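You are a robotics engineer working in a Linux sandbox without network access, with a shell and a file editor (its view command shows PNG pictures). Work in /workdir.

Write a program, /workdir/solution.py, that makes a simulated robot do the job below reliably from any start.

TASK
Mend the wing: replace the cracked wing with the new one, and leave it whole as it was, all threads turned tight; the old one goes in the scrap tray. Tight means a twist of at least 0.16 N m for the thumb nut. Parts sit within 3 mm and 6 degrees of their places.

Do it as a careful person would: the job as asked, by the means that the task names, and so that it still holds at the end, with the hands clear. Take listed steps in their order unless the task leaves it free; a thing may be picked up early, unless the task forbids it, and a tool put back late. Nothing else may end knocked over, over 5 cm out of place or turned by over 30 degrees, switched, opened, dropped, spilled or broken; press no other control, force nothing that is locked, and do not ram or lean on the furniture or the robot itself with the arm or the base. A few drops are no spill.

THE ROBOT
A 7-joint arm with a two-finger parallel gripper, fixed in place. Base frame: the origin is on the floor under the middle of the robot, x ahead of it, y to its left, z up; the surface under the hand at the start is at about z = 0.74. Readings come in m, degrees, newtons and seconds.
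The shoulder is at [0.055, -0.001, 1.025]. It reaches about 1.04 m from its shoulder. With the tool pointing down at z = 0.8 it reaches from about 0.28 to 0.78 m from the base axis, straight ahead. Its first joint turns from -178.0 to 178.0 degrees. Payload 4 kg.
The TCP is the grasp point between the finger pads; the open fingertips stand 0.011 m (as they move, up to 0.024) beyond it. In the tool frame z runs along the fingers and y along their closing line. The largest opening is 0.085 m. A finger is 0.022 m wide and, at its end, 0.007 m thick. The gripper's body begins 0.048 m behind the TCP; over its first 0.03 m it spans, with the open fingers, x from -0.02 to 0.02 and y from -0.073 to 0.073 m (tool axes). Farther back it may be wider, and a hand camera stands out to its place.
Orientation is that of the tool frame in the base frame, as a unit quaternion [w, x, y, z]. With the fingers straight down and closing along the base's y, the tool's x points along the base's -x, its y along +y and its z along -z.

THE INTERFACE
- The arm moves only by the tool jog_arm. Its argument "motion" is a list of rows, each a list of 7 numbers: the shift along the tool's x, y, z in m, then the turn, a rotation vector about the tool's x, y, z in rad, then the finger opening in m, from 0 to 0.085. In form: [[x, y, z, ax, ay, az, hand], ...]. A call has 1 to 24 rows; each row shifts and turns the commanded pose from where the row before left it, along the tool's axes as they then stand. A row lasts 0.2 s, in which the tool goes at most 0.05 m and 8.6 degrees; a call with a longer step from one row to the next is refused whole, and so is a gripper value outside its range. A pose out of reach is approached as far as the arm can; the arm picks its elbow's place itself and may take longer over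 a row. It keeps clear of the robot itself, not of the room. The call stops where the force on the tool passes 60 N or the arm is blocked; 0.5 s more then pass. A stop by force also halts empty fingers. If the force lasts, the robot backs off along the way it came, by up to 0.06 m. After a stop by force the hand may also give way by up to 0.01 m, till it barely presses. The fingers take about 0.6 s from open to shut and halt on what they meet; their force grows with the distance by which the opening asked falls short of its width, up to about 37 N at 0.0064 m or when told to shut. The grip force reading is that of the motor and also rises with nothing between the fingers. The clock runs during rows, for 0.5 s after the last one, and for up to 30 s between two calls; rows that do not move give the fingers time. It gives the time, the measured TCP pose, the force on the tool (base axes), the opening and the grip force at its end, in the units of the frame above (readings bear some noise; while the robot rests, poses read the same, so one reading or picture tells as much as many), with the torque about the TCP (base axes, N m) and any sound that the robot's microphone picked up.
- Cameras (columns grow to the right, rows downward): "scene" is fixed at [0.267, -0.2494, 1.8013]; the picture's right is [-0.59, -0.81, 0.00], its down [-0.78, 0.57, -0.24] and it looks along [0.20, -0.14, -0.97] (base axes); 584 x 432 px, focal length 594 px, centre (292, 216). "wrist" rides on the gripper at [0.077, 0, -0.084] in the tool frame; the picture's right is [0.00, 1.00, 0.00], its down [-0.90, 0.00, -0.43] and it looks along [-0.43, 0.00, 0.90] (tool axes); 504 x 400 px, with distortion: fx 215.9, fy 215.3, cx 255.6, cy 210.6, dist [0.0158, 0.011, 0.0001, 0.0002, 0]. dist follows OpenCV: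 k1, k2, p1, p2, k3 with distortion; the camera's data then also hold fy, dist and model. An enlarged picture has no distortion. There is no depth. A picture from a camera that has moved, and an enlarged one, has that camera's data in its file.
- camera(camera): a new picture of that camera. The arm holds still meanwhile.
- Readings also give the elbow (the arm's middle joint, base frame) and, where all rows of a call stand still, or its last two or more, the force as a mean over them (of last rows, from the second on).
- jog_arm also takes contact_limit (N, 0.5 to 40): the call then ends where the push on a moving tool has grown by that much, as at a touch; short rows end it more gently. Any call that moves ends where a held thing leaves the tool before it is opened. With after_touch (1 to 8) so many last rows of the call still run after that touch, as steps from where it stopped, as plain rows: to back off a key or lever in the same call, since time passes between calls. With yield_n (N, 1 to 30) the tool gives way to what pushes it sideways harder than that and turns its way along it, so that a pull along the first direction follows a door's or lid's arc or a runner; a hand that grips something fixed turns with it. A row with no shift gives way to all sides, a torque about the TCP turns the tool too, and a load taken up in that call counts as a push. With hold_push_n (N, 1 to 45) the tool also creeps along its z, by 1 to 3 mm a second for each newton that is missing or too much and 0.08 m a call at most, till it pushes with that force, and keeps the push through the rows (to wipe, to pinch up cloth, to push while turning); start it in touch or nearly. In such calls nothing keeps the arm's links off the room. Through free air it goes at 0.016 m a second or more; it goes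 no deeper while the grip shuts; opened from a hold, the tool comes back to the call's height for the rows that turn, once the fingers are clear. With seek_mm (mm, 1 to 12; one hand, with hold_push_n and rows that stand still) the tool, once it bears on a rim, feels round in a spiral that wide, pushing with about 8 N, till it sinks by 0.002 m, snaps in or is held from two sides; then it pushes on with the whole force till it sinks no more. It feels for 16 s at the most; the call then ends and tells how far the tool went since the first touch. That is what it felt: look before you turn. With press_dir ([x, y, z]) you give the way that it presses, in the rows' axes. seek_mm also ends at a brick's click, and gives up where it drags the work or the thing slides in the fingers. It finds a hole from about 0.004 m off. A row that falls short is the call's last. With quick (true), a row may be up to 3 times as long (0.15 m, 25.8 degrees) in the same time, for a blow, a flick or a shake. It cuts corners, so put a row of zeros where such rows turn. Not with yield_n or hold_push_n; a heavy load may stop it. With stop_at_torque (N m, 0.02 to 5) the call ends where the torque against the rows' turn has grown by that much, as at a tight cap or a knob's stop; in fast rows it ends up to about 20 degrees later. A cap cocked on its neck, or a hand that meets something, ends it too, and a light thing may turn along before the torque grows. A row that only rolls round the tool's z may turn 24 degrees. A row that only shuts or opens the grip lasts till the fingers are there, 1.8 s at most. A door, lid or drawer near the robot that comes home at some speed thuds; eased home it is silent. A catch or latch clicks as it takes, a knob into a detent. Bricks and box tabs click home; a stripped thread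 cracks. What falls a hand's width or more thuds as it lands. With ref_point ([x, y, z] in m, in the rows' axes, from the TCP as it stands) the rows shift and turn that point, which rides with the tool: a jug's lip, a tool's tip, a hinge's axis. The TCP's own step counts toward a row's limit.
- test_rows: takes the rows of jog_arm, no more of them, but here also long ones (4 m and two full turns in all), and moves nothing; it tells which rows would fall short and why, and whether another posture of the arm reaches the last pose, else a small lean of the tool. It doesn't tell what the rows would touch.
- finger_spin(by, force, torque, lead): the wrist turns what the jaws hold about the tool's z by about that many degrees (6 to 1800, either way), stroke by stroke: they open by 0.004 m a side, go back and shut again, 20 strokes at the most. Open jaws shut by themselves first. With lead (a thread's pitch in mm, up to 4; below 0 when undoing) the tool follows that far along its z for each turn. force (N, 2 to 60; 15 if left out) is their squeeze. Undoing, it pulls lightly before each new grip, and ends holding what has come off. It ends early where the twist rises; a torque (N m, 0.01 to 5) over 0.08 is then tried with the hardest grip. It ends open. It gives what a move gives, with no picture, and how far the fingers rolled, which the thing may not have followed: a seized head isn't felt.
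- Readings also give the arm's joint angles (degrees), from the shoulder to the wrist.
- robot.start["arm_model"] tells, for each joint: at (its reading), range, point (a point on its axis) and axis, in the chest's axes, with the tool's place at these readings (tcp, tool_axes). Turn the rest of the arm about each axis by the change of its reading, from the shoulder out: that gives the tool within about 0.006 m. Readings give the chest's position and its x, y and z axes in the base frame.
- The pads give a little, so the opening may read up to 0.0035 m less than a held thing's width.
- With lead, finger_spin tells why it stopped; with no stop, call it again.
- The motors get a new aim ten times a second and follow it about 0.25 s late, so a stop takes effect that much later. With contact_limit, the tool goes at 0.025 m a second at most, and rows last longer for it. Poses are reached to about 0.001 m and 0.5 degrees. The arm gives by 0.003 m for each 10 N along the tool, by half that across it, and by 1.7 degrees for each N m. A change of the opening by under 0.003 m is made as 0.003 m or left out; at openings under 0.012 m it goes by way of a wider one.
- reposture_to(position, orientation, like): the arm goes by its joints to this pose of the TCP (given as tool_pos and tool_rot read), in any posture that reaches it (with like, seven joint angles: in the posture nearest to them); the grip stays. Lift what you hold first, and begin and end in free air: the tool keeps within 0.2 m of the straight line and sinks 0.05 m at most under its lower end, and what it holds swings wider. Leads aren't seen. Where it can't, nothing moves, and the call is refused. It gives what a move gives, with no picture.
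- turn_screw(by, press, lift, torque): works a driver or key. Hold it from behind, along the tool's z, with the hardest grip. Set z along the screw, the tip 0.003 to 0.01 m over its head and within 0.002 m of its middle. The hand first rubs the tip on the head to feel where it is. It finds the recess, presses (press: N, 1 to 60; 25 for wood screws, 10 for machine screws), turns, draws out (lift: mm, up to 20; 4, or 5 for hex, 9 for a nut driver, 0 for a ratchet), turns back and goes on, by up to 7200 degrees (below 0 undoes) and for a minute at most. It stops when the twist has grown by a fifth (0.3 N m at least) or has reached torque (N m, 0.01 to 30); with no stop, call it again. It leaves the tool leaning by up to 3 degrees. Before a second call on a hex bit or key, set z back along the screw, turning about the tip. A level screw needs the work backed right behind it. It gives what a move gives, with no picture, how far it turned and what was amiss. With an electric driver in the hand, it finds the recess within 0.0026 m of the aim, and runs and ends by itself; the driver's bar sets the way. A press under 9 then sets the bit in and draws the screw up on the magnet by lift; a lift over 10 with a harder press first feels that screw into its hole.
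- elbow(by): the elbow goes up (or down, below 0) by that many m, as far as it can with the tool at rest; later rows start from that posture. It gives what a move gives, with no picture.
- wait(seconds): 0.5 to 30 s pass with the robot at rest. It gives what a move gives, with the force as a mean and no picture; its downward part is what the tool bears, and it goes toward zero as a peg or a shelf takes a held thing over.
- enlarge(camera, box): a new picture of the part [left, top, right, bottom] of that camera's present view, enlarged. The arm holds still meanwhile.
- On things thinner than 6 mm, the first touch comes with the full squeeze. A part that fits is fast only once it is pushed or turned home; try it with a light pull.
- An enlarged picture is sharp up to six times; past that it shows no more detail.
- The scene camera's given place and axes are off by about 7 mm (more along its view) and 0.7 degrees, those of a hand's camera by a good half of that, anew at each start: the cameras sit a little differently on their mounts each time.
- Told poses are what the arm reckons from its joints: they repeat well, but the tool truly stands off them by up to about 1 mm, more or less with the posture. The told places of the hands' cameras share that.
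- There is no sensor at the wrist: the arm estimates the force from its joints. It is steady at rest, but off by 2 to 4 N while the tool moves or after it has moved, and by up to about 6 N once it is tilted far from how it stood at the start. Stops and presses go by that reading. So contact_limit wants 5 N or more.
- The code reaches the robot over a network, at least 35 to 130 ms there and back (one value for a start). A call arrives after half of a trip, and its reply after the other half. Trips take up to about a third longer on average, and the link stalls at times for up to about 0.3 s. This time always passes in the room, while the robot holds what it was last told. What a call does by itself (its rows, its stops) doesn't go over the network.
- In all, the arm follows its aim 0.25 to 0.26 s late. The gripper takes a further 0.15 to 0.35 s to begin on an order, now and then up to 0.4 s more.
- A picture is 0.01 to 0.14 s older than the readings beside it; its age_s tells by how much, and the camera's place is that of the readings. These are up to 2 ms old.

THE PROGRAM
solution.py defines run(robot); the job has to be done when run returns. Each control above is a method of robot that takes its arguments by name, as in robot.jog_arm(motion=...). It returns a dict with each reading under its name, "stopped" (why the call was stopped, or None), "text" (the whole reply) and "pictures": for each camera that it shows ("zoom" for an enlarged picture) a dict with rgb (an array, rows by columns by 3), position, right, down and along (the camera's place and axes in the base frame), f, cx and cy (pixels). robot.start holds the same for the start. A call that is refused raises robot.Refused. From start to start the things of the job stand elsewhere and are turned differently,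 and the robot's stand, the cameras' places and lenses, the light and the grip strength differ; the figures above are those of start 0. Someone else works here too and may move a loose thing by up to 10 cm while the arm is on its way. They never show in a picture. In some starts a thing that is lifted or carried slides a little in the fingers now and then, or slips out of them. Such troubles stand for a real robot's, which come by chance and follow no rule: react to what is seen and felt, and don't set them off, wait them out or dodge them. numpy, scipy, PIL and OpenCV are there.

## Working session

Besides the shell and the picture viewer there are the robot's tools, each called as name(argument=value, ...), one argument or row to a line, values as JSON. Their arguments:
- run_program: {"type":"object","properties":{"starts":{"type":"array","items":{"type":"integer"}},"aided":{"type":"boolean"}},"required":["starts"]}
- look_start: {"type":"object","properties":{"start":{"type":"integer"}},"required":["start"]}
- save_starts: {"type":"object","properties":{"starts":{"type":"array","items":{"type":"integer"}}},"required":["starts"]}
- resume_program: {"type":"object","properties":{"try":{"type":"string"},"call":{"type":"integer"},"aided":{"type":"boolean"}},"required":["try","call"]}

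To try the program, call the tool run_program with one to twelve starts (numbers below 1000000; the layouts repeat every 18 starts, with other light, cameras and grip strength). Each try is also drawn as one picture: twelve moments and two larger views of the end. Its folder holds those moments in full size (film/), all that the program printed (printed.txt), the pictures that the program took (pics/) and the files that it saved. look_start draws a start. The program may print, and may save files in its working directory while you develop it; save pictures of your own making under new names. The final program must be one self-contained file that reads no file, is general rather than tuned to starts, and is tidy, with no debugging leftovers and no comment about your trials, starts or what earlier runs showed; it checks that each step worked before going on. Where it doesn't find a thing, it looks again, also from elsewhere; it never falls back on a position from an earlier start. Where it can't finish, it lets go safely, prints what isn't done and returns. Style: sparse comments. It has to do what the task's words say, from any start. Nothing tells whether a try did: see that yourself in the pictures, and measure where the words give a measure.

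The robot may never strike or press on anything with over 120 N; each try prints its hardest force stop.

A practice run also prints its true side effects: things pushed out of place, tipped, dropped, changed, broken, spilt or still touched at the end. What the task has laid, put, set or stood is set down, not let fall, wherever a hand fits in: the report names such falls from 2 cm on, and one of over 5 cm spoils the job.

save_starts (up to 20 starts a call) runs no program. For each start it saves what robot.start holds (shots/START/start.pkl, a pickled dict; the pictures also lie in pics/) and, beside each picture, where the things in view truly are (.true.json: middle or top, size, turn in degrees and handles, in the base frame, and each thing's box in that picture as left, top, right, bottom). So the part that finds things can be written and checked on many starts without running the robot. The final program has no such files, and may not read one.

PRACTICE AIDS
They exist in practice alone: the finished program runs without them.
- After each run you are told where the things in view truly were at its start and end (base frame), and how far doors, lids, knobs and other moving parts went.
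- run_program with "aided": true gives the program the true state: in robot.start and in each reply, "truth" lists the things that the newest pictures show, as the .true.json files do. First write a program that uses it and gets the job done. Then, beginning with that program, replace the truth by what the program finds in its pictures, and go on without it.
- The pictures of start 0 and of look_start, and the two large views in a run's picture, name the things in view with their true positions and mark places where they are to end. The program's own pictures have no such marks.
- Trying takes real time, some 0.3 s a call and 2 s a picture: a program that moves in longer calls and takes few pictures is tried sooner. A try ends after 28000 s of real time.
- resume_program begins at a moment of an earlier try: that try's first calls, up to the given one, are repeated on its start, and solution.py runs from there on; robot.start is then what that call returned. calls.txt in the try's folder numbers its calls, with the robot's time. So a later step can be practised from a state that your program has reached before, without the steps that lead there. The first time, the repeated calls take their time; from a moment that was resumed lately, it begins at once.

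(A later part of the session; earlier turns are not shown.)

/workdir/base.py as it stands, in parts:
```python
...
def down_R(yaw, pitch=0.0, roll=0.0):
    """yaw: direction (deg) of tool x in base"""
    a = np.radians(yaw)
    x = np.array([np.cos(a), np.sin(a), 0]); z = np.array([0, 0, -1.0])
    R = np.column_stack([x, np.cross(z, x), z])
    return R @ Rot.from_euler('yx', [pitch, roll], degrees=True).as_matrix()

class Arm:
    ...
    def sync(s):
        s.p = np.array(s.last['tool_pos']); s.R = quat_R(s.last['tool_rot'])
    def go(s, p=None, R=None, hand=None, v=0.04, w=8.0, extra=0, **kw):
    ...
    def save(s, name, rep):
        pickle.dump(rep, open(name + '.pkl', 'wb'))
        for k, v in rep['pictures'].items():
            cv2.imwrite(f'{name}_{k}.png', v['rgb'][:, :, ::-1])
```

run_program(
  starts=[1],
  aided=true,
)

```text
start 1: the program ran to its end; ended at 20 s after 25 calls; force stops 0; side effects: none; picture: runs/002_start1/film.png
truly, at the start (base frame, m): new wing middle [0.653, 0.319, 0.759], turned 160.0 degrees; wing clamp middle [0.675, 0.05, 0.82], turned -90.0 degrees; thumb nut middle [0.675, 0.082, 0.823], turned -90.0 degrees; thumb nut middle [0.675, 0.018, 0.823], turned -90.0 degrees; cracked wing middle [0.676, 0.05, 0.829], turned -90.0 degrees; scrap top [0.715, -0.188, 0.744], turned -86.0 degrees
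truly, at the end (base frame, m): new wing middle [0.653, 0.319, 0.759], turned 160.0 degrees; wing clamp middle [0.675, 0.05, 0.82], turned -90.0 degrees; thumb nut middle [0.675, 0.082, 0.823], turned -90.0 degrees; thumb nut middle [0.675, 0.018, 0.823], turned -90.0 degrees; cracked wing middle [0.676, 0.05, 0.829], turned -90.0 degrees; scrap top [0.715, -0.188, 0.744], turned -86.0 degrees; practice wheel middle [0.69, 0.585, 0.76], turned -98.0 degrees; practice wheel middle [0.81, 0.59, 0.76], turned -98.0 degrees; practice wheel middle [0.93, 0.53, 0.76], turned -79.0 degrees
ze': [0.092, 0.022, 0.016], 'yaw': -90.0, 'tilt': 0, 'foot_top_z': [0.812, 0.828]}, {'name': 'thumb nut', 'centre': [0.675, 0.082, 0.823], 'size': [0.024, 0.024, 0.014], 'yaw': -90.0, 'tilt': 0, 'foot_top_z': [0.816, 0.83]}, {'name': 'thumb nut', 'centre': [0.675, 0.018, 0.823], 'size': [0.024, 0.024, 0.014], 'yaw': -90.0, 'tilt': 0, 'foot_top_z': [0.816, 0.83]}, {'name': 'cracked wing', 'centre': [0.676, 0.05, 0.829], 'size': [0.221, 0.086, 0.038], 'yaw': -90.0, 'tilt': 0, 'foot_top_z': [0.81, 0.848]}, {'name': 'scrap', 'top': [0.715, -0.188, 0.744], 'size': [0.269, 0.144], 'yaw': -86.0}, {'name': 'scrap tray', 'centre': [0.715, -0.188, 0.758], 'size': [0.275, 0.15, 0.036], 'yaw': -86.0, 'tilt': 0, 'foot_top_z': [0.74, 0.776]}, {'name': 'wing leaflet', 'centre': [0.947, 0.158, 0.873], 'size': [0.42, 0.193, 0.265], 'yaw': -91.0, 'tilt': 0, 'foot_top_z': [0.74, 1.005]}]
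go [0.645 0.05  0.9  ] -> [0.6458, 0.0501, 0.9007] rot err 0.43 [-0.3, -1.9, 2.9] [0.31, -0.13, 0.12] 0.0853 0.3 [-0.6, 45.1, -11.2, 66.7, 8.8, 68.7, 169.3] None 4.3
2.33 times; it has an f, cx and cy of its own
{'position': array([0.5674, 0.0503, 0.9846]), 'right': array([ 0.0013,  1.    , -0.0041]), 'down': array([9.018e-01, 5.000e-04, 4.322e-01]), 'along': array([ 0.4322, -0.0042, -0.9018]), 'f': 502.2, 'cx': 253.3, 'cy': 210.6, 'age_s': 0.041, 'rgb': (396, 504, 3)}
go [0.675 0.05  0.86 ] -> [0.6749, 0.0502, 0.8597] rot err 0.36 [1.1, -0.3, 1.6] [0.23, 0.26, 0.06] 0.0853 0.1 [-0.6, 51.7, -11.3, 61.3, 9.2, 67.9, 170.0] None 5.5
go [0.555 0.05  0.9  ] -> [0.5543, 0.0498, 0.8997] rot err 0.34 [1.3, -1.0, 0.5] [0.25, 0.28, 0.15] 0.0853 0.0 [-4.5, 34.5, -16.5, 88.7, 11.2, 58.3, 164.8] None 7.1
go [0.555 0.05  0.83 ] -> [0.5548, 0.0501, 0.8297] rot err 0.58 [0.5, -0.7, 1.3] [0.29, 0.15, 0.28] 0.0853 0.0 [5.5, 31.0, -2.5, 119.9, 40.9, 6.1, 133.0] None 8.6
go [0.555 0.05  0.94 ] -> [0.5547, 0.0508, 0.9406] rot err 0.62 [0.2, -1.4, 1.5] [0.44, 0.08, 0.1] 0.0853 0.1 [-13.5, 34.5, -32.2, 84.6, 19.7, 66.4, 157.6] None 10.6
go [0.653 0.319 0.909] -> [0.6527, 0.319, 0.91] rot err 0.12 [0.1, -0.2, 0.5] [-0.06, 0.0, 0.09] 0.0853 0.1 [26.9, 58.9, -4.6, 35.4, 3.8, 85.7, 40.5] None 14.8
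go [0.653 0.319 0.849] -> [0.6525, 0.3204, 0.849] rot err 0.24 [0.4, 0.1, 1.7] [0.18, 0.3, 0.13] 0.0853 0.0 [26.8, 61.0, -4.7, 42.2, 4.1, 76.8, 40.2] None 16.5
go [0.533 0.359 0.819] -> [0.5327, 0.3586, 0.8191] rot err 0.33 [2.0, -0.4, -0.5] [0.25, 0.3, 0.31] 0.0853 0.0 [24.9, 53.4, -24.8, 70.1, 22.3, 61.1, 108.5] None 19.9
```

```bash
cd /workdir; ls runs/* runs/002_start1/*; cat runs/002_start1/calls.txt; cut -c1-400 runs/002_start1/printed.txt | head -40; cat > mont.py <<'EOF'
import sys,cv2,numpy as np
def mont(files,out,cols=3,h=520):
    ims=[]
    for f in files:
        m=cv2.imread(f) if isinstance(f,str) else f
        m=cv2.resize(m,None,fx=h/m.shape[0],fy=h/m.shape[0],interpolation=cv2.INTER_CUBIC)
        if isinstance(f,str): cv2.putText(m,'/'.join(f.split('/')[-3:])[-40:],(5,18),0,0.5,(0,255,255),1)
        ims.append(m)
    w=max(m.shape[1] for m in ims)
    ims=[np.pad(m,((0,0),(0,w-m.shape[1]),(0,0))) for m in ims]
    while len(ims)%cols: ims.append(ims[0]*0)
    cv2.imwrite(out,np.vstack([np.hstack(ims[i:i+cols]) for i in range(0,len(ims),cols)]))
if __name__=='__main__':
    mont(sys.argv[4:],sys.argv[1],int(sys.argv[2]),int(sys.argv[3]))
EOF
d=runs/002_start1; python3 mont.py v/a.png 3 430 $d/leaf*_zoom.png $d/old_zoom.png $d/new_zoom.png;  python3 mont.py v/b.png 3 480 $d/w[1-4]*.png; python3 mont.py v/c.png 2 560 $d/w[5-6]*.png
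```

```text
runs/002_start1/calls.txt
runs/002_start1/film.png
runs/002_start1/leaf.pkl
runs/002_start1/leaf1.pkl
runs/002_start1/leaf1_zoom.png
runs/002_start1/leaf2.pkl
runs/002_start1/leaf2_zoom.png
runs/002_start1/leaf3.pkl
runs/002_start1/leaf3_zoom.png
runs/002_start1/leaf_zoom.png
runs/002_start1/new.pkl
runs/002_start1/new_zoom.png
runs/002_start1/old.pkl
runs/002_start1/old_zoom.png
runs/002_start1/printed.txt
runs/002_start1/solution.py
runs/002_start1/w1.pkl
runs/002_start1/w1_wrist.png
runs/002_start1/w2.pkl
runs/002_start1/w2_wrist.png
runs/002_start1/w2z.pkl
runs/002_start1/w2z_zoom.png
runs/002_start1/w3.pkl
runs/002_start1/w3_wrist.png
runs/002_start1/w4.pkl
runs/002_start1/w4_wrist.png
runs/002_start1/w4z.pkl
runs/002_start1/w4z_zoom.png
runs/002_start1/w5.pkl
runs/002_start1/w5_wrist.png
runs/002_start1/w5z.pkl
runs/002_start1/w5z_zoom.png
runs/002_start1/w6.pkl
runs/002_start1/w6_wrist.png
runs/002_start1/w6z.pkl
runs/002_start1/w6z_zoom.png

runs/002_start1:
calls.txt
film
film.png
leaf.pkl
leaf1.pkl
leaf1_zoom.png
leaf2.pkl
leaf2_zoom.png
leaf3.pkl
leaf3_zoom.png
leaf_zoom.png
new.pkl
new_zoom.png
old.pkl
old_zoom.png
pics
printed.txt
solution.py
w1.pkl
w1_wrist.png
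w2.pkl
w2_wrist.png
w2z.pkl
w2z_zoom.png
w3.pkl
w3_wrist.png
w4.pkl
w4_wrist.png
w4z.pkl
w4z_zoom.png
w5.pkl
w5_wrist.png
w5z.pkl
w5z_zoom.png
w6.pkl
w6_wrist.png
w6z.pkl
w6z_zoom.png

runs/002_start1/film:
00_0s.png
01_0s.png
02_6s.png
03_6s.png
04_6s.png
05_11s.png
06_11s.png
07_17s.png
08_17s.png
09_17s.png
10_20s.png
11_20s.png

runs/002_start1/pics:
000_scene.json
000_scene.png
000_wrist.json
000_wrist.png
001_zoom.json
001_zoom.png
002_zoom.json
002_zoom.png
003_zoom.json
003_zoom.png
004_zoom.json
004_zoom.png
005_zoom.json
005_zoom.png
006_zoom.json
006_zoom.png
008_wrist.json
008_wrist.png
010_wrist.json
010_wrist.png
011_zoom.json
011_zoom.png
014_wrist.json
014_wrist.png
017_wrist.json
017_wrist.png
018_zoom.json
018_zoom.png
024_wrist.json
024_wrist.png
025_zoom.json
025_zoom.png
027_wrist.json
027_wrist.png
028_zoom.json
028_zoom.png
1 0.1 s enlarge
2 0.2 s enlarge
3 0.3 s enlarge
4 0.4 s enlarge
5 0.5 s enlarge
6 0.6 s enlarge
7 3.0 s jog_arm
8 3.1 s camera
9 4.3 s jog_arm
10 4.4 s camera
11 4.5 s enlarge
12 5.5 s jog_arm
13 5.6 s camera
14 7.1 s jog_arm
15 8.6 s jog_arm
16 8.7 s camera
17 8.8 s enlarge
18 10.6 s jog_arm
19 14.8 s jog_arm
20 16.5 s jog_arm
21 16.6 s camera
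22 16.7 s enlarge
23 19.9 s jog_arm
24 20.0 s camera
25 20.1 s enlarge
[{'name': 'new wing', 'centre': [0.653, 0.319, 0.759], 'size': [0.221, 0.086, 0.038], 'yaw': 160.0, 'tilt': 0, 'foot_top_z': [0.74, 0.778]}, {'name': 'wing clamp', 'centre': [0.675, 0.05, 0.82], 'size': [0.092, 0.022, 0.016], 'yaw': -90.0, 'tilt': 0, 'foot_top_z': [0.812, 0.828]}, {'name': 'thumb nut', 'centre': [0.675, 0.082, 0.823], 'size': [0.024, 0.024, 0.014], 'yaw': -90.0, 'tilt': 0, 'foot_t
1.88 times; it has an f, cx and cy of its own
{'position': array([0.3772, 0.1504, 1.8013]), 'right': array([-0.36  , -0.9329,  0.    ]), 'down': array([-0.892 ,  0.3442, -0.2929]), 'along': array([ 0.2732, -0.1054, -0.9562]), 'f': 1118.0, 'cx': 550.1, 'cy': 406.9, 'age_s': 0.052, 'rgb': (432, 584, 3)}
go [0.645 0.05  1.02 ] -> [0.6453, 0.0493, 1.0196] rot err 0.28 [0.4, 0.0, 1.2] [0.12, -0.02, 0.22] 0.0853 0.0 [2.2, 41.0, -5.7, 51.8, 3.6, 87.6, 173.3] None 3.0
clock: 3.0
tool_pos: [0.6453, 0.0493, 1.0196]
tool_rot: [-0.002, -0.001, 1.0, 0.001]
contact_force: [0.4, 0.0, 1.2]
moment: [0.12, -0.02, 0.22]
width: 0.0853
grasp_force: 0.0
joint angles: [2.2, 41.0, -5.7, 51.8, 3.6, 87.6, 173.3]
elbow: [0.3349, 0.0049, 1.343]
joints allow a turn about the tool's z of: [360.0, -10.0]
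chest position: [0.0001, 0.0, 1.0248]
chest axes: [[1.0, 0.0, 0.0], [0.0, 1.0, 0.0], [0.0, 0.0, 1.0]] dict_keys([]) [{'name': 'new wing', 'centre': [0.653, 0.319, 0.759], 'size': [0.221, 0.086, 0.038], 'yaw': 160.0, 'tilt': 0, 'foot_top_z': [0.74, 0.778]}, {'name': 'wing clamp', 'centre': [0.675, 0.05, 0.82], 'size': [0.092, 0.022, 0.016], 'yaw': -90.0, 'tilt': 0, 'foot_top_z': [0.812, 0.828]}, {'name': 'thumb nut', 'centre': [0.675, 
go [0.645 0.05  0.9  ] -> [0.6458, 0.0501, 0.9007] rot err 0.43 [-0.3, -1.9, 2.9] [0.31, -0.13, 0.12] 0.0853 0.3 [-0.6, 45.1, -11.2, 66.7, 8.8, 68.7, 169.3] None 4.3
2.33 times; it has an f, cx and cy of its own
{'position': array([0.5674, 0.0503, 0.9846]), 'right': array([ 0.0013,  1.    , -0.0041]), 'down': array([9.018e-01, 5.000e-04, 4.322e-01]), 'along': array([ 0.4322, -0.0042, -0.9018]), 'f': 502.2, 'cx': 253.3, 'cy': 210.6, 'age_s': 0.041, 'rgb': (396, 504, 3)}
go [0.675 0.05  0.86 ] -> [0.6749, 0.0502, 0.8597] rot err 0.36 [1.1, -0.3, 1.6] [0.23, 0.26, 0.06] 0.0853 0.1 [-0.6, 51.7, -11.3, 61.3, 9.2, 67.9, 170.0] None 5.5
go [0.555 0.05  0.9  ] -> [0.5543, 0.0498, 0.8997] rot err 0.34 [1.3, -1.0, 0.5] [0.25, 0.28, 0.15] 0.0853 0.0 [-4.5, 34.5, -16.5, 88.7, 11.2, 58.3, 164.8] None 7.1
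go [0.555 0.05  0.83 ] -> [0.5548, 0.0501, 0.8297] rot err 0.58 [0.5, -0.7, 1.3] [0.29, 0.15, 0.28] 0.0853 0.0 [5.5, 31.0, -2.5, 119.9, 40.9, 6.1, 133.0] None 8.6
go [0.555 0.05  0.94 ] -> [0.5547, 0.0508, 0.9406] rot err 0.62 [0.2, -1.4, 1.5] [0.44, 0.08, 0.1] 0.0853 0.1 [-13.5, 34.5, -32.2, 84.6, 19.7, 66.4, 157.6] None 10.6
go [0.653 0.319 0.909] -> [0.6527, 0.319, 0.91] rot err 0.12 [0.1, -0.2, 0.5] [-0.06, 0.0, 0.09] 0.0853 0.1 [26.9, 58.9, -4.6, 35.4, 3.8, 85.7, 40.5] None 14.8
go [0.653 0.319 0.849] -> [0.6525, 0.3204, 0.849] rot err 0.24 [0.4, 0.1, 1.7] [0.18, 0.3, 0.13] 0.0853 0.0 [26.8, 61.0, -4.7, 42.2, 4.1, 76.8, 40.2] None 16.5
go [0.533 0.359 0.819] -> [0.5327, 0.3586, 0.8191] rot err 0.33 [2.0, -0.4, -0.5] [0.25, 0.3, 0.31] 0.0853 0.0 [24.9, 53.4, -24.8, 70.1, 22.3, 61.1, 108.5] None 19.9
```

View /workdir/v/a.png

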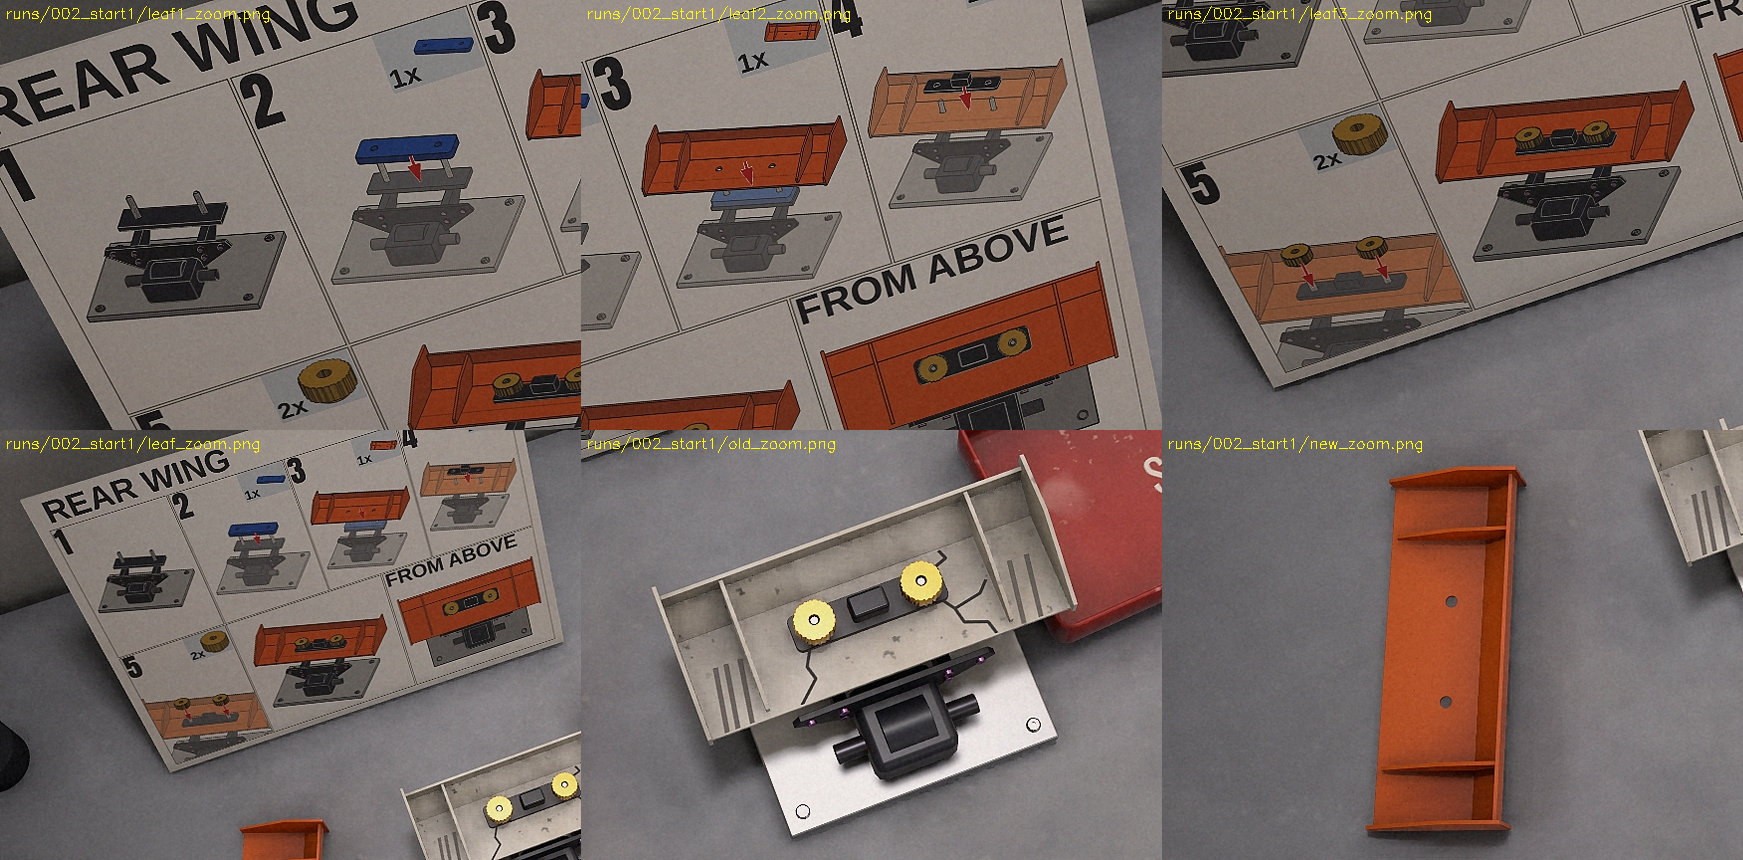

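View /workdir/v/b.png

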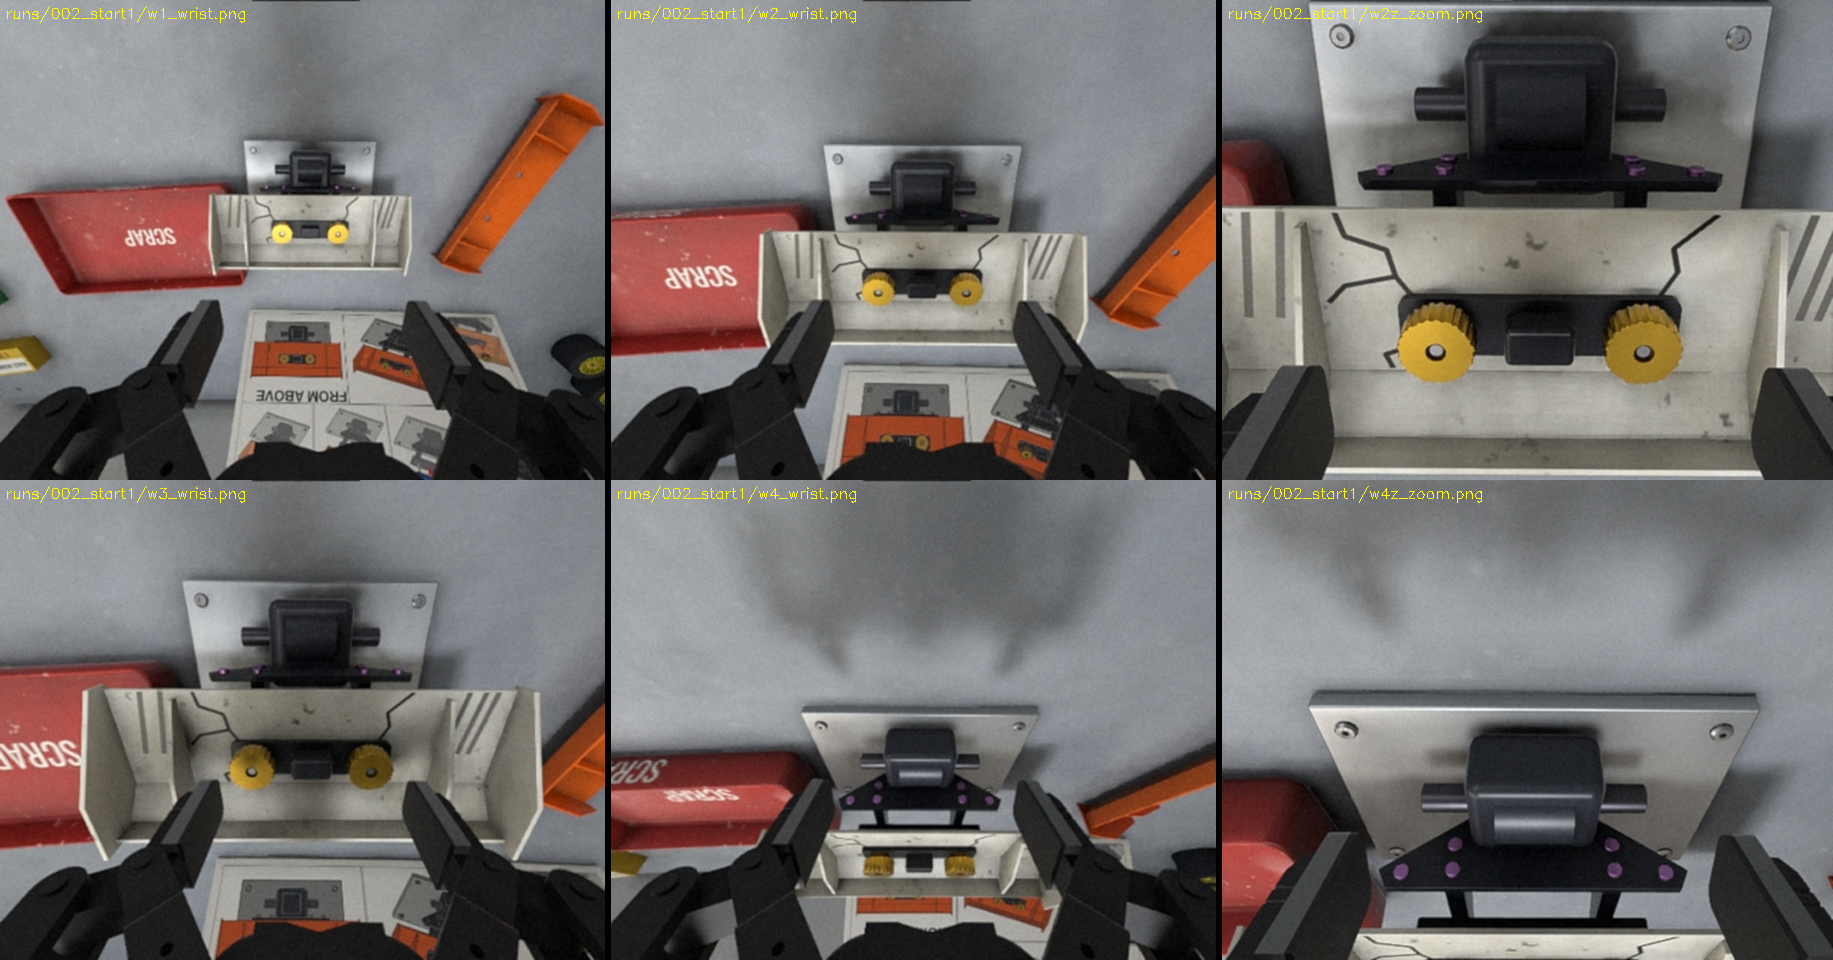

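View /workdir/v/c.png

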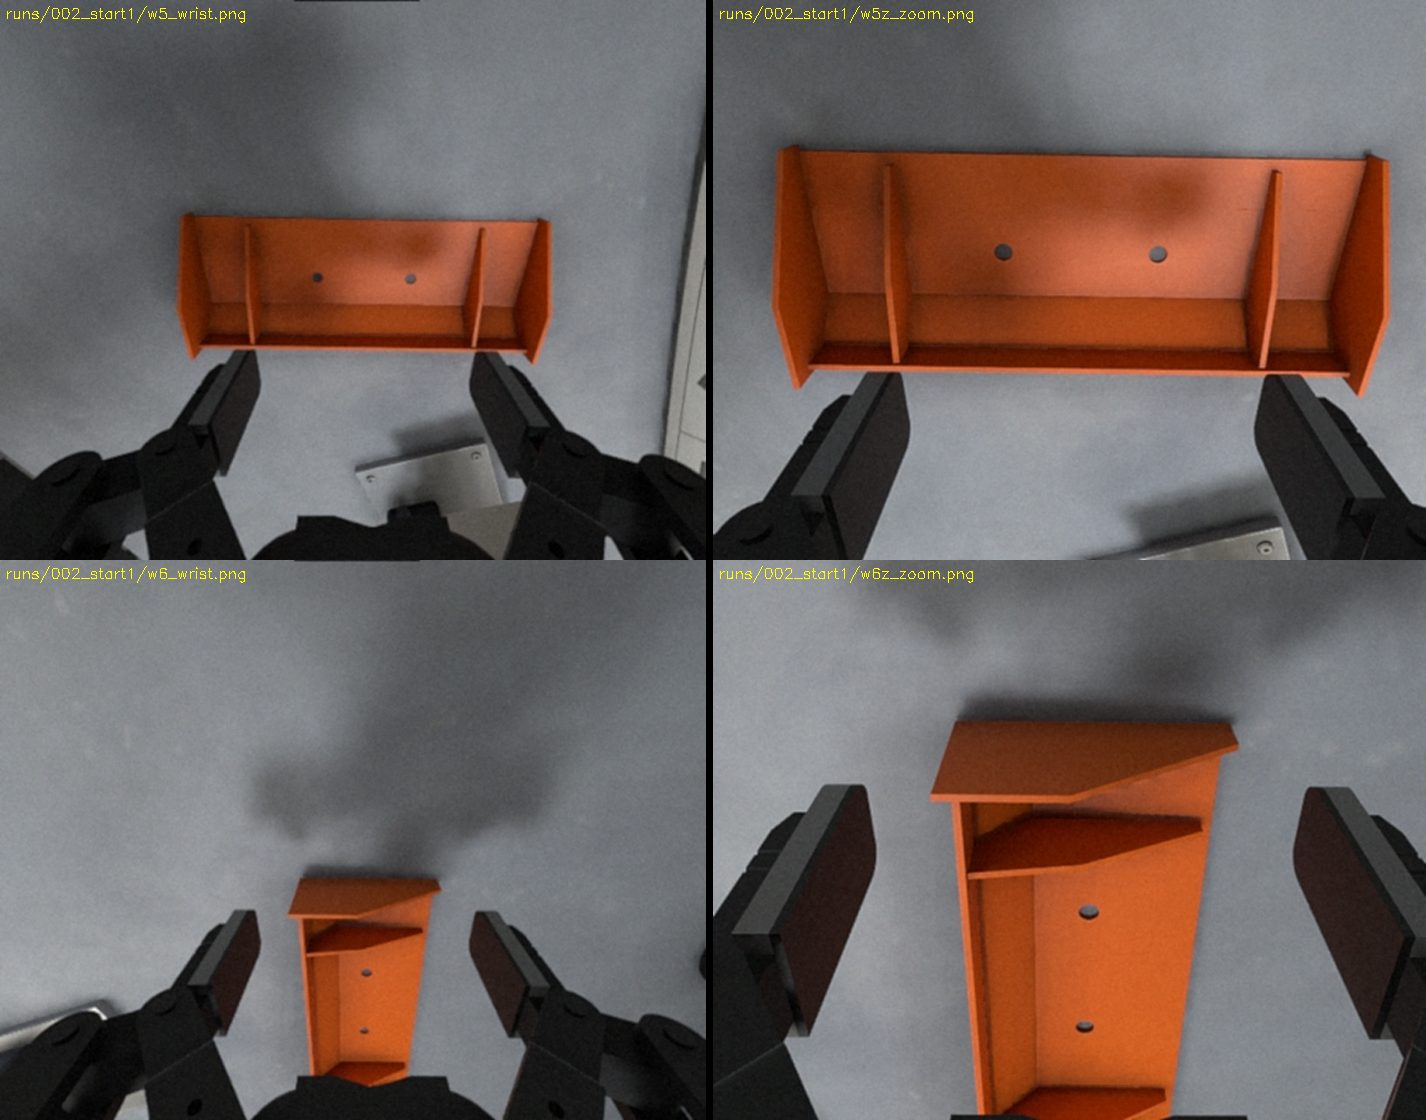

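```bash
cd /workdir; cat base.py > solution.py; cat >> solution.py <<'EOF'
def tr(r):
    for t in r.get('truth',[]):
        if any(k in t['name'] for k in ('nut','clamp','wing','spacer','shim')) and 'leaf' not in t['name']: print('      ',t['name'],t['centre'],t['yaw'],t['tilt'],t['foot_top_z'])
def run(robot):
    a = Arm(robot)
    c = np.array([0.675, 0.05, 0.83])
    k=0
    a.go(c+[0,0,0.15], down_R(135))
    for yaw,dz,dx,dy in [(150,0.06,0,0),(90,0.06,0,0),(45,0.06,0,0),(0,0.06,0,0),(-45,0.06,0,0),(-90,0.06,0,0),(-140,0.06,0,0),(-90,0.12,0,0),(0,0.12,0,0),(90,0.12,0,0),(90,0.05,-0.06,0),(90,0.05,0,-0.07)]:
        a.go(c+[dx,dy,dz], down_R(yaw), extra=1)
        r=robot.camera(camera='wrist'); a.save(f'c{k:02d}', r)
        P=r['pictures']['wrist']; d=c-P['position']; u=P['cx']+P['f']*(d@P['right'])/(d@P['along']); v=P['cy']+P['f']*(d@P['down'])/(d@P['along'])
        a.save(f'z{k:02d}', robot.enlarge(camera='wrist', box=[int(u-90),int(v-72),int(u+90),int(v+72)])); k+=1
    n=np.array([0.675,0.082,0.83])
    a.go(n+[0,0,0.05], down_R(90), hand=0.036)
    print(robot.test_rows(motion=[[0,0.1,0,0,0,0,0.036],[0,0.05,0,0,0,0,0.036],[0,0.02,0,0,0,0,0.036],[0,0.02,0,0,0,0,0.036],[0,0.02,0,0,0,0,0.036]]))
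    a.go(n+[0,0,0.013], down_R(90), v=0.01, contact_limit=8)
    a.save('g0', robot.camera(camera='wrist'))
    r=a.go(hand=0.0, extra=1); print(r['text'])
    a.save('g1', robot.camera(camera='wrist'))
    a.save('g1z', robot.enlarge(camera='wrist', box=[195,200,315,300]))
    for i in range(6):
        r=robot.finger_spin(by=-360, force=30, lead=-1.0, torque=0.5); print(r['text']); a.last=r; a.sync()
        r=robot.camera(camera='wrist'); a.save(f's{i}', r); tr(r)
        if r['width']<0.026: break
    a.go(a.p+[0,0,0.03], v=0.01, contact_limit=8)
    r=robot.camera(camera='wrist'); a.save(f't', r); tr(r)
EOF
```

```text
(no output)
```

run_program(
  starts=[1],
  aided=true,
)

```text
start 1: the program crashed; ended at 69 s after 46 calls; force stops 0; side effects: wg old is still touched; picture: runs/003_start1/film.png
truly, at the start (base frame, m): new wing middle [0.653, 0.319, 0.759], turned 160.0 degrees; wing clamp middle [0.675, 0.05, 0.82], turned -90.0 degrees; thumb nut middle [0.675, 0.082, 0.823], turned -90.0 degrees; thumb nut middle [0.675, 0.018, 0.823], turned -90.0 degrees; cracked wing middle [0.676, 0.05, 0.829], turned -90.0 degrees; scrap top [0.715, -0.188, 0.744], turned -86.0 degrees
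truly, at the end (base frame, m): new wing middle [0.653, 0.319, 0.759], turned 160.0 degrees; wing clamp middle [0.675, 0.05, 0.82], turned -90.0 degrees; thumb nut middle [0.675, 0.082, 0.824], turned -30.0 degrees; thumb nut middle [0.675, 0.018, 0.823], turned -90.0 degrees; cracked wing middle [0.676, 0.05, 0.829], turned -90.0 degrees; scrap top [0.715, -0.188, 0.744], turned -86.0 degrees; wing leaflet middle [0.947, 0.158, 0.873], turned -91.0 degrees; scrap tray middle [0.715, -0.188, 0.758], turned -86.0 degrees; practice wheel middle [0.69, 0.585, 0.76], turned -98.0 degrees
, 'tilt': 0, 'foot_top_z': [0.816, 0.83]}, {'name': 'cracked wing', 'centre': [0.676, 0.05, 0.829], 'size': [0.221, 0.086, 0.038], 'yaw': -90.0, 'tilt': 0, 'foot_top_z': [0.81, 0.848]}, {'name': 'scrap', 'top': [0.715, -0.188, 0.744], 'size': [0.269, 0.144], 'yaw': -86.0}, {'name': 'wing leaflet', 'centre': [0.947, 0.158, 0.873], 'size': [0.42, 0.193, 0.265], 'yaw': -91.0, 'tilt': 0, 'foot_top_z': [0.74, 1.005]}, {'name': 'scrap tray', 'centre': [0.715, -0.188, 0.758], 'size': [0.275, 0.15, 0.036], 'yaw': -86.0, 'tilt': 0, 'foot_top_z': [0.74, 0.776]}], 'pictures': {}}
go [0.675 0.082 0.843] -> [0.6752, 0.0823, 0.8438] rot err 0.41 [-0.4, 0.2, 1.4] [0.36, 0.04, 0.25] 0.0364 0.0 [14.2, 52.8, 14.9, 61.8, -12.7, 67.0, 90.3] None 34.1
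go [0.6752 0.0823 0.8438] -> [0.6752, 0.0823, 0.8438] rot err 0.51 [-0.6, 0.0, 0.8] [0.32, -0.13, 0.19] 0.024 37.6 [14.2, 52.8, 15.0, 61.8, -12.8, 67.1, 89.9] None 35.6
clock: 35.6
tool_pos: [0.6752, 0.0823, 0.8438]
tool_rot: [0.0, 0.708, 0.706, -0.003]
contact_force: [-0.6, 0.0, 0.8]
mean force: [-1.03, -0.02, 1.19]
moment: [0.32, -0.13, 0.19]
width: 0.024
grasp_force: 37.6
joint angles: [14.2, 52.8, 15.0, 61.8, -12.8, 67.1, 89.9]
elbow: [0.387, 0.077, 1.278]
joints allow a turn about the tool's z of: [290.0, -110.0]
chest position: [0.0001, 0.0, 1.0248]
chest axes: [[1.0, 0.0, 0.0], [0.0, 1.0, 0.0], [0.0, 0.0, 1.0]]
clock: 69.2
tool_pos: [0.6721, 0.1572, 0.8635]
tool_rot: [-0.043, 0.999, 0.011, 0.01]
contact_force: [-2.5, 1.3, 2.1]
mean force: [-1.09, 4.82, 2.01]
moment: [0.01, 0.04, 0.14]
width: 0.0027
grasp_force: 32.1
joint angles: [22.7, 52.3, 24.4, 61.2, -25.5, 69.2, 2.9]
elbow: [0.371, 0.124, 1.2799]
chest position: [0.0, 0.0, 1.0248]
chest axes: [[1.0, 0.0, 0.0001], [0.0, 1.0, 0.0], [-0.0001, 0.0, 1.0]]
fingers rolled: -90.0
strokes: 2
stopped: the grip shut on nothing
       new wing [0.653, 0.319, 0.759] 160.0 0 [0.74, 0.778]
       wing clamp [0.675, 0.05, 0.82] -90.0 0 [0.812, 0.829]
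       thumb nut [0.675, 0.082, 0.824] -30.0 0 [0.817, 0.831]
       thumb nut [0.675, 0.018, 0.823] -90.0 0 [0.816, 0.83]
       cracked wing [0.676, 0.05, 0.829] -90.0 0 [0.81, 0.848]
Traceback (most recent call last):
  File "solution.py", line 62, in run
    if r['width']<0.026: break
       ~^^^^^^^^^
KeyError: 'width'
```

```bash
cd /workdir; d=$(ls -d runs/*|tail -1); grep -v -e chest -e elbow: $d/printed.txt | cut -c1-900; python3 mont.py v/a.png 4 380 $d/z*_zoom.png; python3 mont.py v/b.png 4 380 $d/[gst]*_*.png
```

```text
go [0.675 0.05  0.98 ] -> [0.6751, 0.0491, 0.9794] rot err 0.39 [1.2, 0.0, 3.0] [0.17, 0.26, 0.05] 0.0853 0.0 [5.3, 46.4, 2.4, 48.3, -1.8, 85.6, 131.4] None 2.6
go [0.675 0.05  0.89 ] -> [0.6754, 0.0504, 0.8897] rot err 0.43 [-0.3, -1.5, 1.6] [0.39, 0.08, 0.13] 0.0853 0.0 [3.9, 49.4, -1.7, 59.2, 1.6, 71.4, 144.8] None 4.0
go [0.675 0.05  0.89 ] -> [0.6748, 0.0495, 0.89] rot err 0.30 [0.2, 1.2, 2.1] [0.02, 0.01, 0.19] 0.0853 0.1 [9.9, 49.2, 12.1, 59.9, -9.5, 71.6, 90.9] None 6.6
go [0.675 0.05  0.89 ] -> [0.6746, 0.0504, 0.8904] rot err 0.29 [-0.7, -0.9, 1.7] [0.32, -0.11, 0.15] 0.0853 0.1 [14.5, 49.9, 22.9, 60.2, -18.3, 72.8, 51.3] None 8.8
go [0.675 0.05  0.89 ] -> [0.6753, 0.0506, 0.8897] rot err 0.41 [-0.3, -0.3, 1.2] [0.29, -0.02, 0.11] 0.0853 0.0 [18.1, 51.5, 31.6, 59.7, -25.2, 75.0, 9.6] None 11.0
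go [0.675 0.05  0.89 ] -> [0.6755, 0.0492, 0.8893] rot err 0.14 [0.6, -1.2, 0.3] [0.29, 0.33, -0.02] 0.0853 0.1 [21.9, 53.2, 41.5, 60.5, -33.1, 76.8, -30.3] None 13.2
go [0.675 0.05  0.89 ] -> [0.6744, 0.05, 0.8902] rot err 0.16 [0.7, -1.1, 2.6] [0.19, 0.16, 0.2] 0.0853 0.0 [25.0, 55.4, 50.6, 60.7, -40.4, 79.9, -71.8] None 15.4
go [0.675 0.05  0.89 ] -> [0.6754, 0.0502, 0.89] rot err 0.41 [2.3, -0.1, 2.3] [0.19, 0.58, 0.16] 0.0853 0.1 [27.9, 58.4, 59.7, 60.5, -47.4, 83.3, -118.7] None 17.8
go [0.675 0.05  0.95 ] -> [0.6748, 0.0497, 0.9503] rot err 0.56 [-1.0, -2.0, -0.2] [0.47, -0.16, 0.21] 0.0853 0.0 [24.2, 52.4, 52.4, 54.8, -39.4, 87.3, -73.5] None 20.3
go [0.675 0.05  0.95 ] -> [0.6741, 0.0497, 0.9502] rot err 0.23 [0.6, -0.9, 1.4] [0.26, 0.24, 0.2] 0.0853 0.0 [18.2, 48.9, 34.2, 53.9, -25.1, 83.4, 9.0] None 23.7
go [0.675 0.05  0.95 ] -> [0.6759, 0.0501, 0.9504] rot err 0.20 [0.1, -0.2, -0.2] [0.19, 0.09, 0.08] 0.0853 0.0 [10.6, 47.1, 14.8, 53.0, -10.8, 81.0, 91.2] None 27.2
go [0.615 0.05  0.88 ] -> [0.6148, 0.0497, 0.8804] rot err 0.30 [0.7, 0.5, 2.7] [0.15, 0.3, 0.2] 0.0853 0.2 [13.6, 42.2, 15.6, 76.7, -11.6, 62.8, 93.3] None 28.8
go [ 0.675 -0.02   0.88 ] -> [0.6748, -0.0192, 0.8792] rot err 0.36 [0.4, -0.4, -0.1] [0.18, 0.12, 0.15] 0.0853 0.1 [4.4, 49.8, 14.5, 61.1, -12.0, 70.5, 99.0] None 30.4
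go [0.675 0.082 0.88 ] -> [0.6752, 0.0818, 0.8796] rot err 0.34 [0.1, -0.3, -0.4] [-0.02, -0.02, 0.11] 0.0364 0.1 [14.2, 50.7, 15.6, 59.2, -12.6, 71.7, 90.1] None 32.0
{'stopped': None, 'text': 'would fall short: row 2, 3, 4, 5 (row 2: joint 4 at its end (1 is at the shoulder); short by 0.051 m and 0.0 degrees; no clear posture reaches the last pose from here)', 'would fall short': 'row 2, 3, 4, 5 (row 2: joint 4 at its end (1 is at the shoulder); short by 0.051 m and 0.0 degrees; no clear posture reaches the last pose from here)', 'truth': [{'name': 'new wing', 'centre': [0.653, 0.319, 0.759], 'size': [0.221, 0.086, 0.038], 'yaw': 160.0, 'tilt': 0, 'foot_top_z': [0.74, 0.778]}, {'name': 'wing clamp', 'centre': [0.675, 0.05, 0.82], 'size': [0.092, 0.022, 0.016], 'yaw': -90.0, 'tilt': 0, 'foot_top_z': [0.812, 0.828]}, {'name': 'thumb nut', 'centre': [0.675, 0.082, 0.823], 'size': [0.024, 0.024, 0.014], 'yaw': -90.0, 'tilt': 0, 'foot_top_z': [0.816, 0.83]}, {'name': 'thumb nut', 'centre': [0.675, 0.018, 0.823], 'size': [0.024, 0.024, 0.014], 'yaw': -90.0
go [0.675 0.082 0.843] -> [0.6752, 0.0823, 0.8438] rot err 0.41 [-0.4, 0.2, 1.4] [0.36, 0.04, 0.25] 0.0364 0.0 [14.2, 52.8, 14.9, 61.8, -12.7, 67.0, 90.3] None 34.1
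go [0.6752 0.0823 0.8438] -> [0.6752, 0.0823, 0.8438] rot err 0.51 [-0.6, 0.0, 0.8] [0.32, -0.13, 0.19] 0.024 37.6 [14.2, 52.8, 15.0, 61.8, -12.8, 67.1, 89.9] None 35.6
clock: 35.6
tool_pos: [0.6752, 0.0823, 0.8438]
tool_rot: [0.0, 0.708, 0.706, -0.003]
contact_force: [-0.6, 0.0, 0.8]
mean force: [-1.03, -0.02, 1.19]
moment: [0.32, -0.13, 0.19]
width: 0.024
grasp_force: 37.6
joint angles: [14.2, 52.8, 15.0, 61.8, -12.8, 67.1, 89.9]
joints allow a turn about the tool's z of: [290.0, -110.0]
clock: 69.2
tool_pos: [0.6721, 0.1572, 0.8635]
tool_rot: [-0.043, 0.999, 0.011, 0.01]
contact_force: [-2.5, 1.3, 2.1]
mean force: [-1.09, 4.82, 2.01]
moment: [0.01, 0.04, 0.14]
width: 0.0027
grasp_force: 32.1
joint angles: [22.7, 52.3, 24.4, 61.2, -25.5, 69.2, 2.9]
fingers rolled: -90.0
strokes: 2
stopped: the grip shut on nothing
       new wing [0.653, 0.319, 0.759] 160.0 0 [0.74, 0.778]
       wing clamp [0.675, 0.05, 0.82] -90.0 0 [0.812, 0.829]
       thumb nut [0.675, 0.082, 0.824] -30.0 0 [0.817, 0.831]
       thumb nut [0.675, 0.018, 0.823] -90.0 0 [0.816, 0.83]
       cracked wing [0.676, 0.05, 0.829] -90.0 0 [0.81, 0.848]
Traceback (most recent call last):
  File "solution.py", line 62, in run
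    if r['width']<0.026: break
       ~^^^^^^^^^
KeyError: 'width'
```

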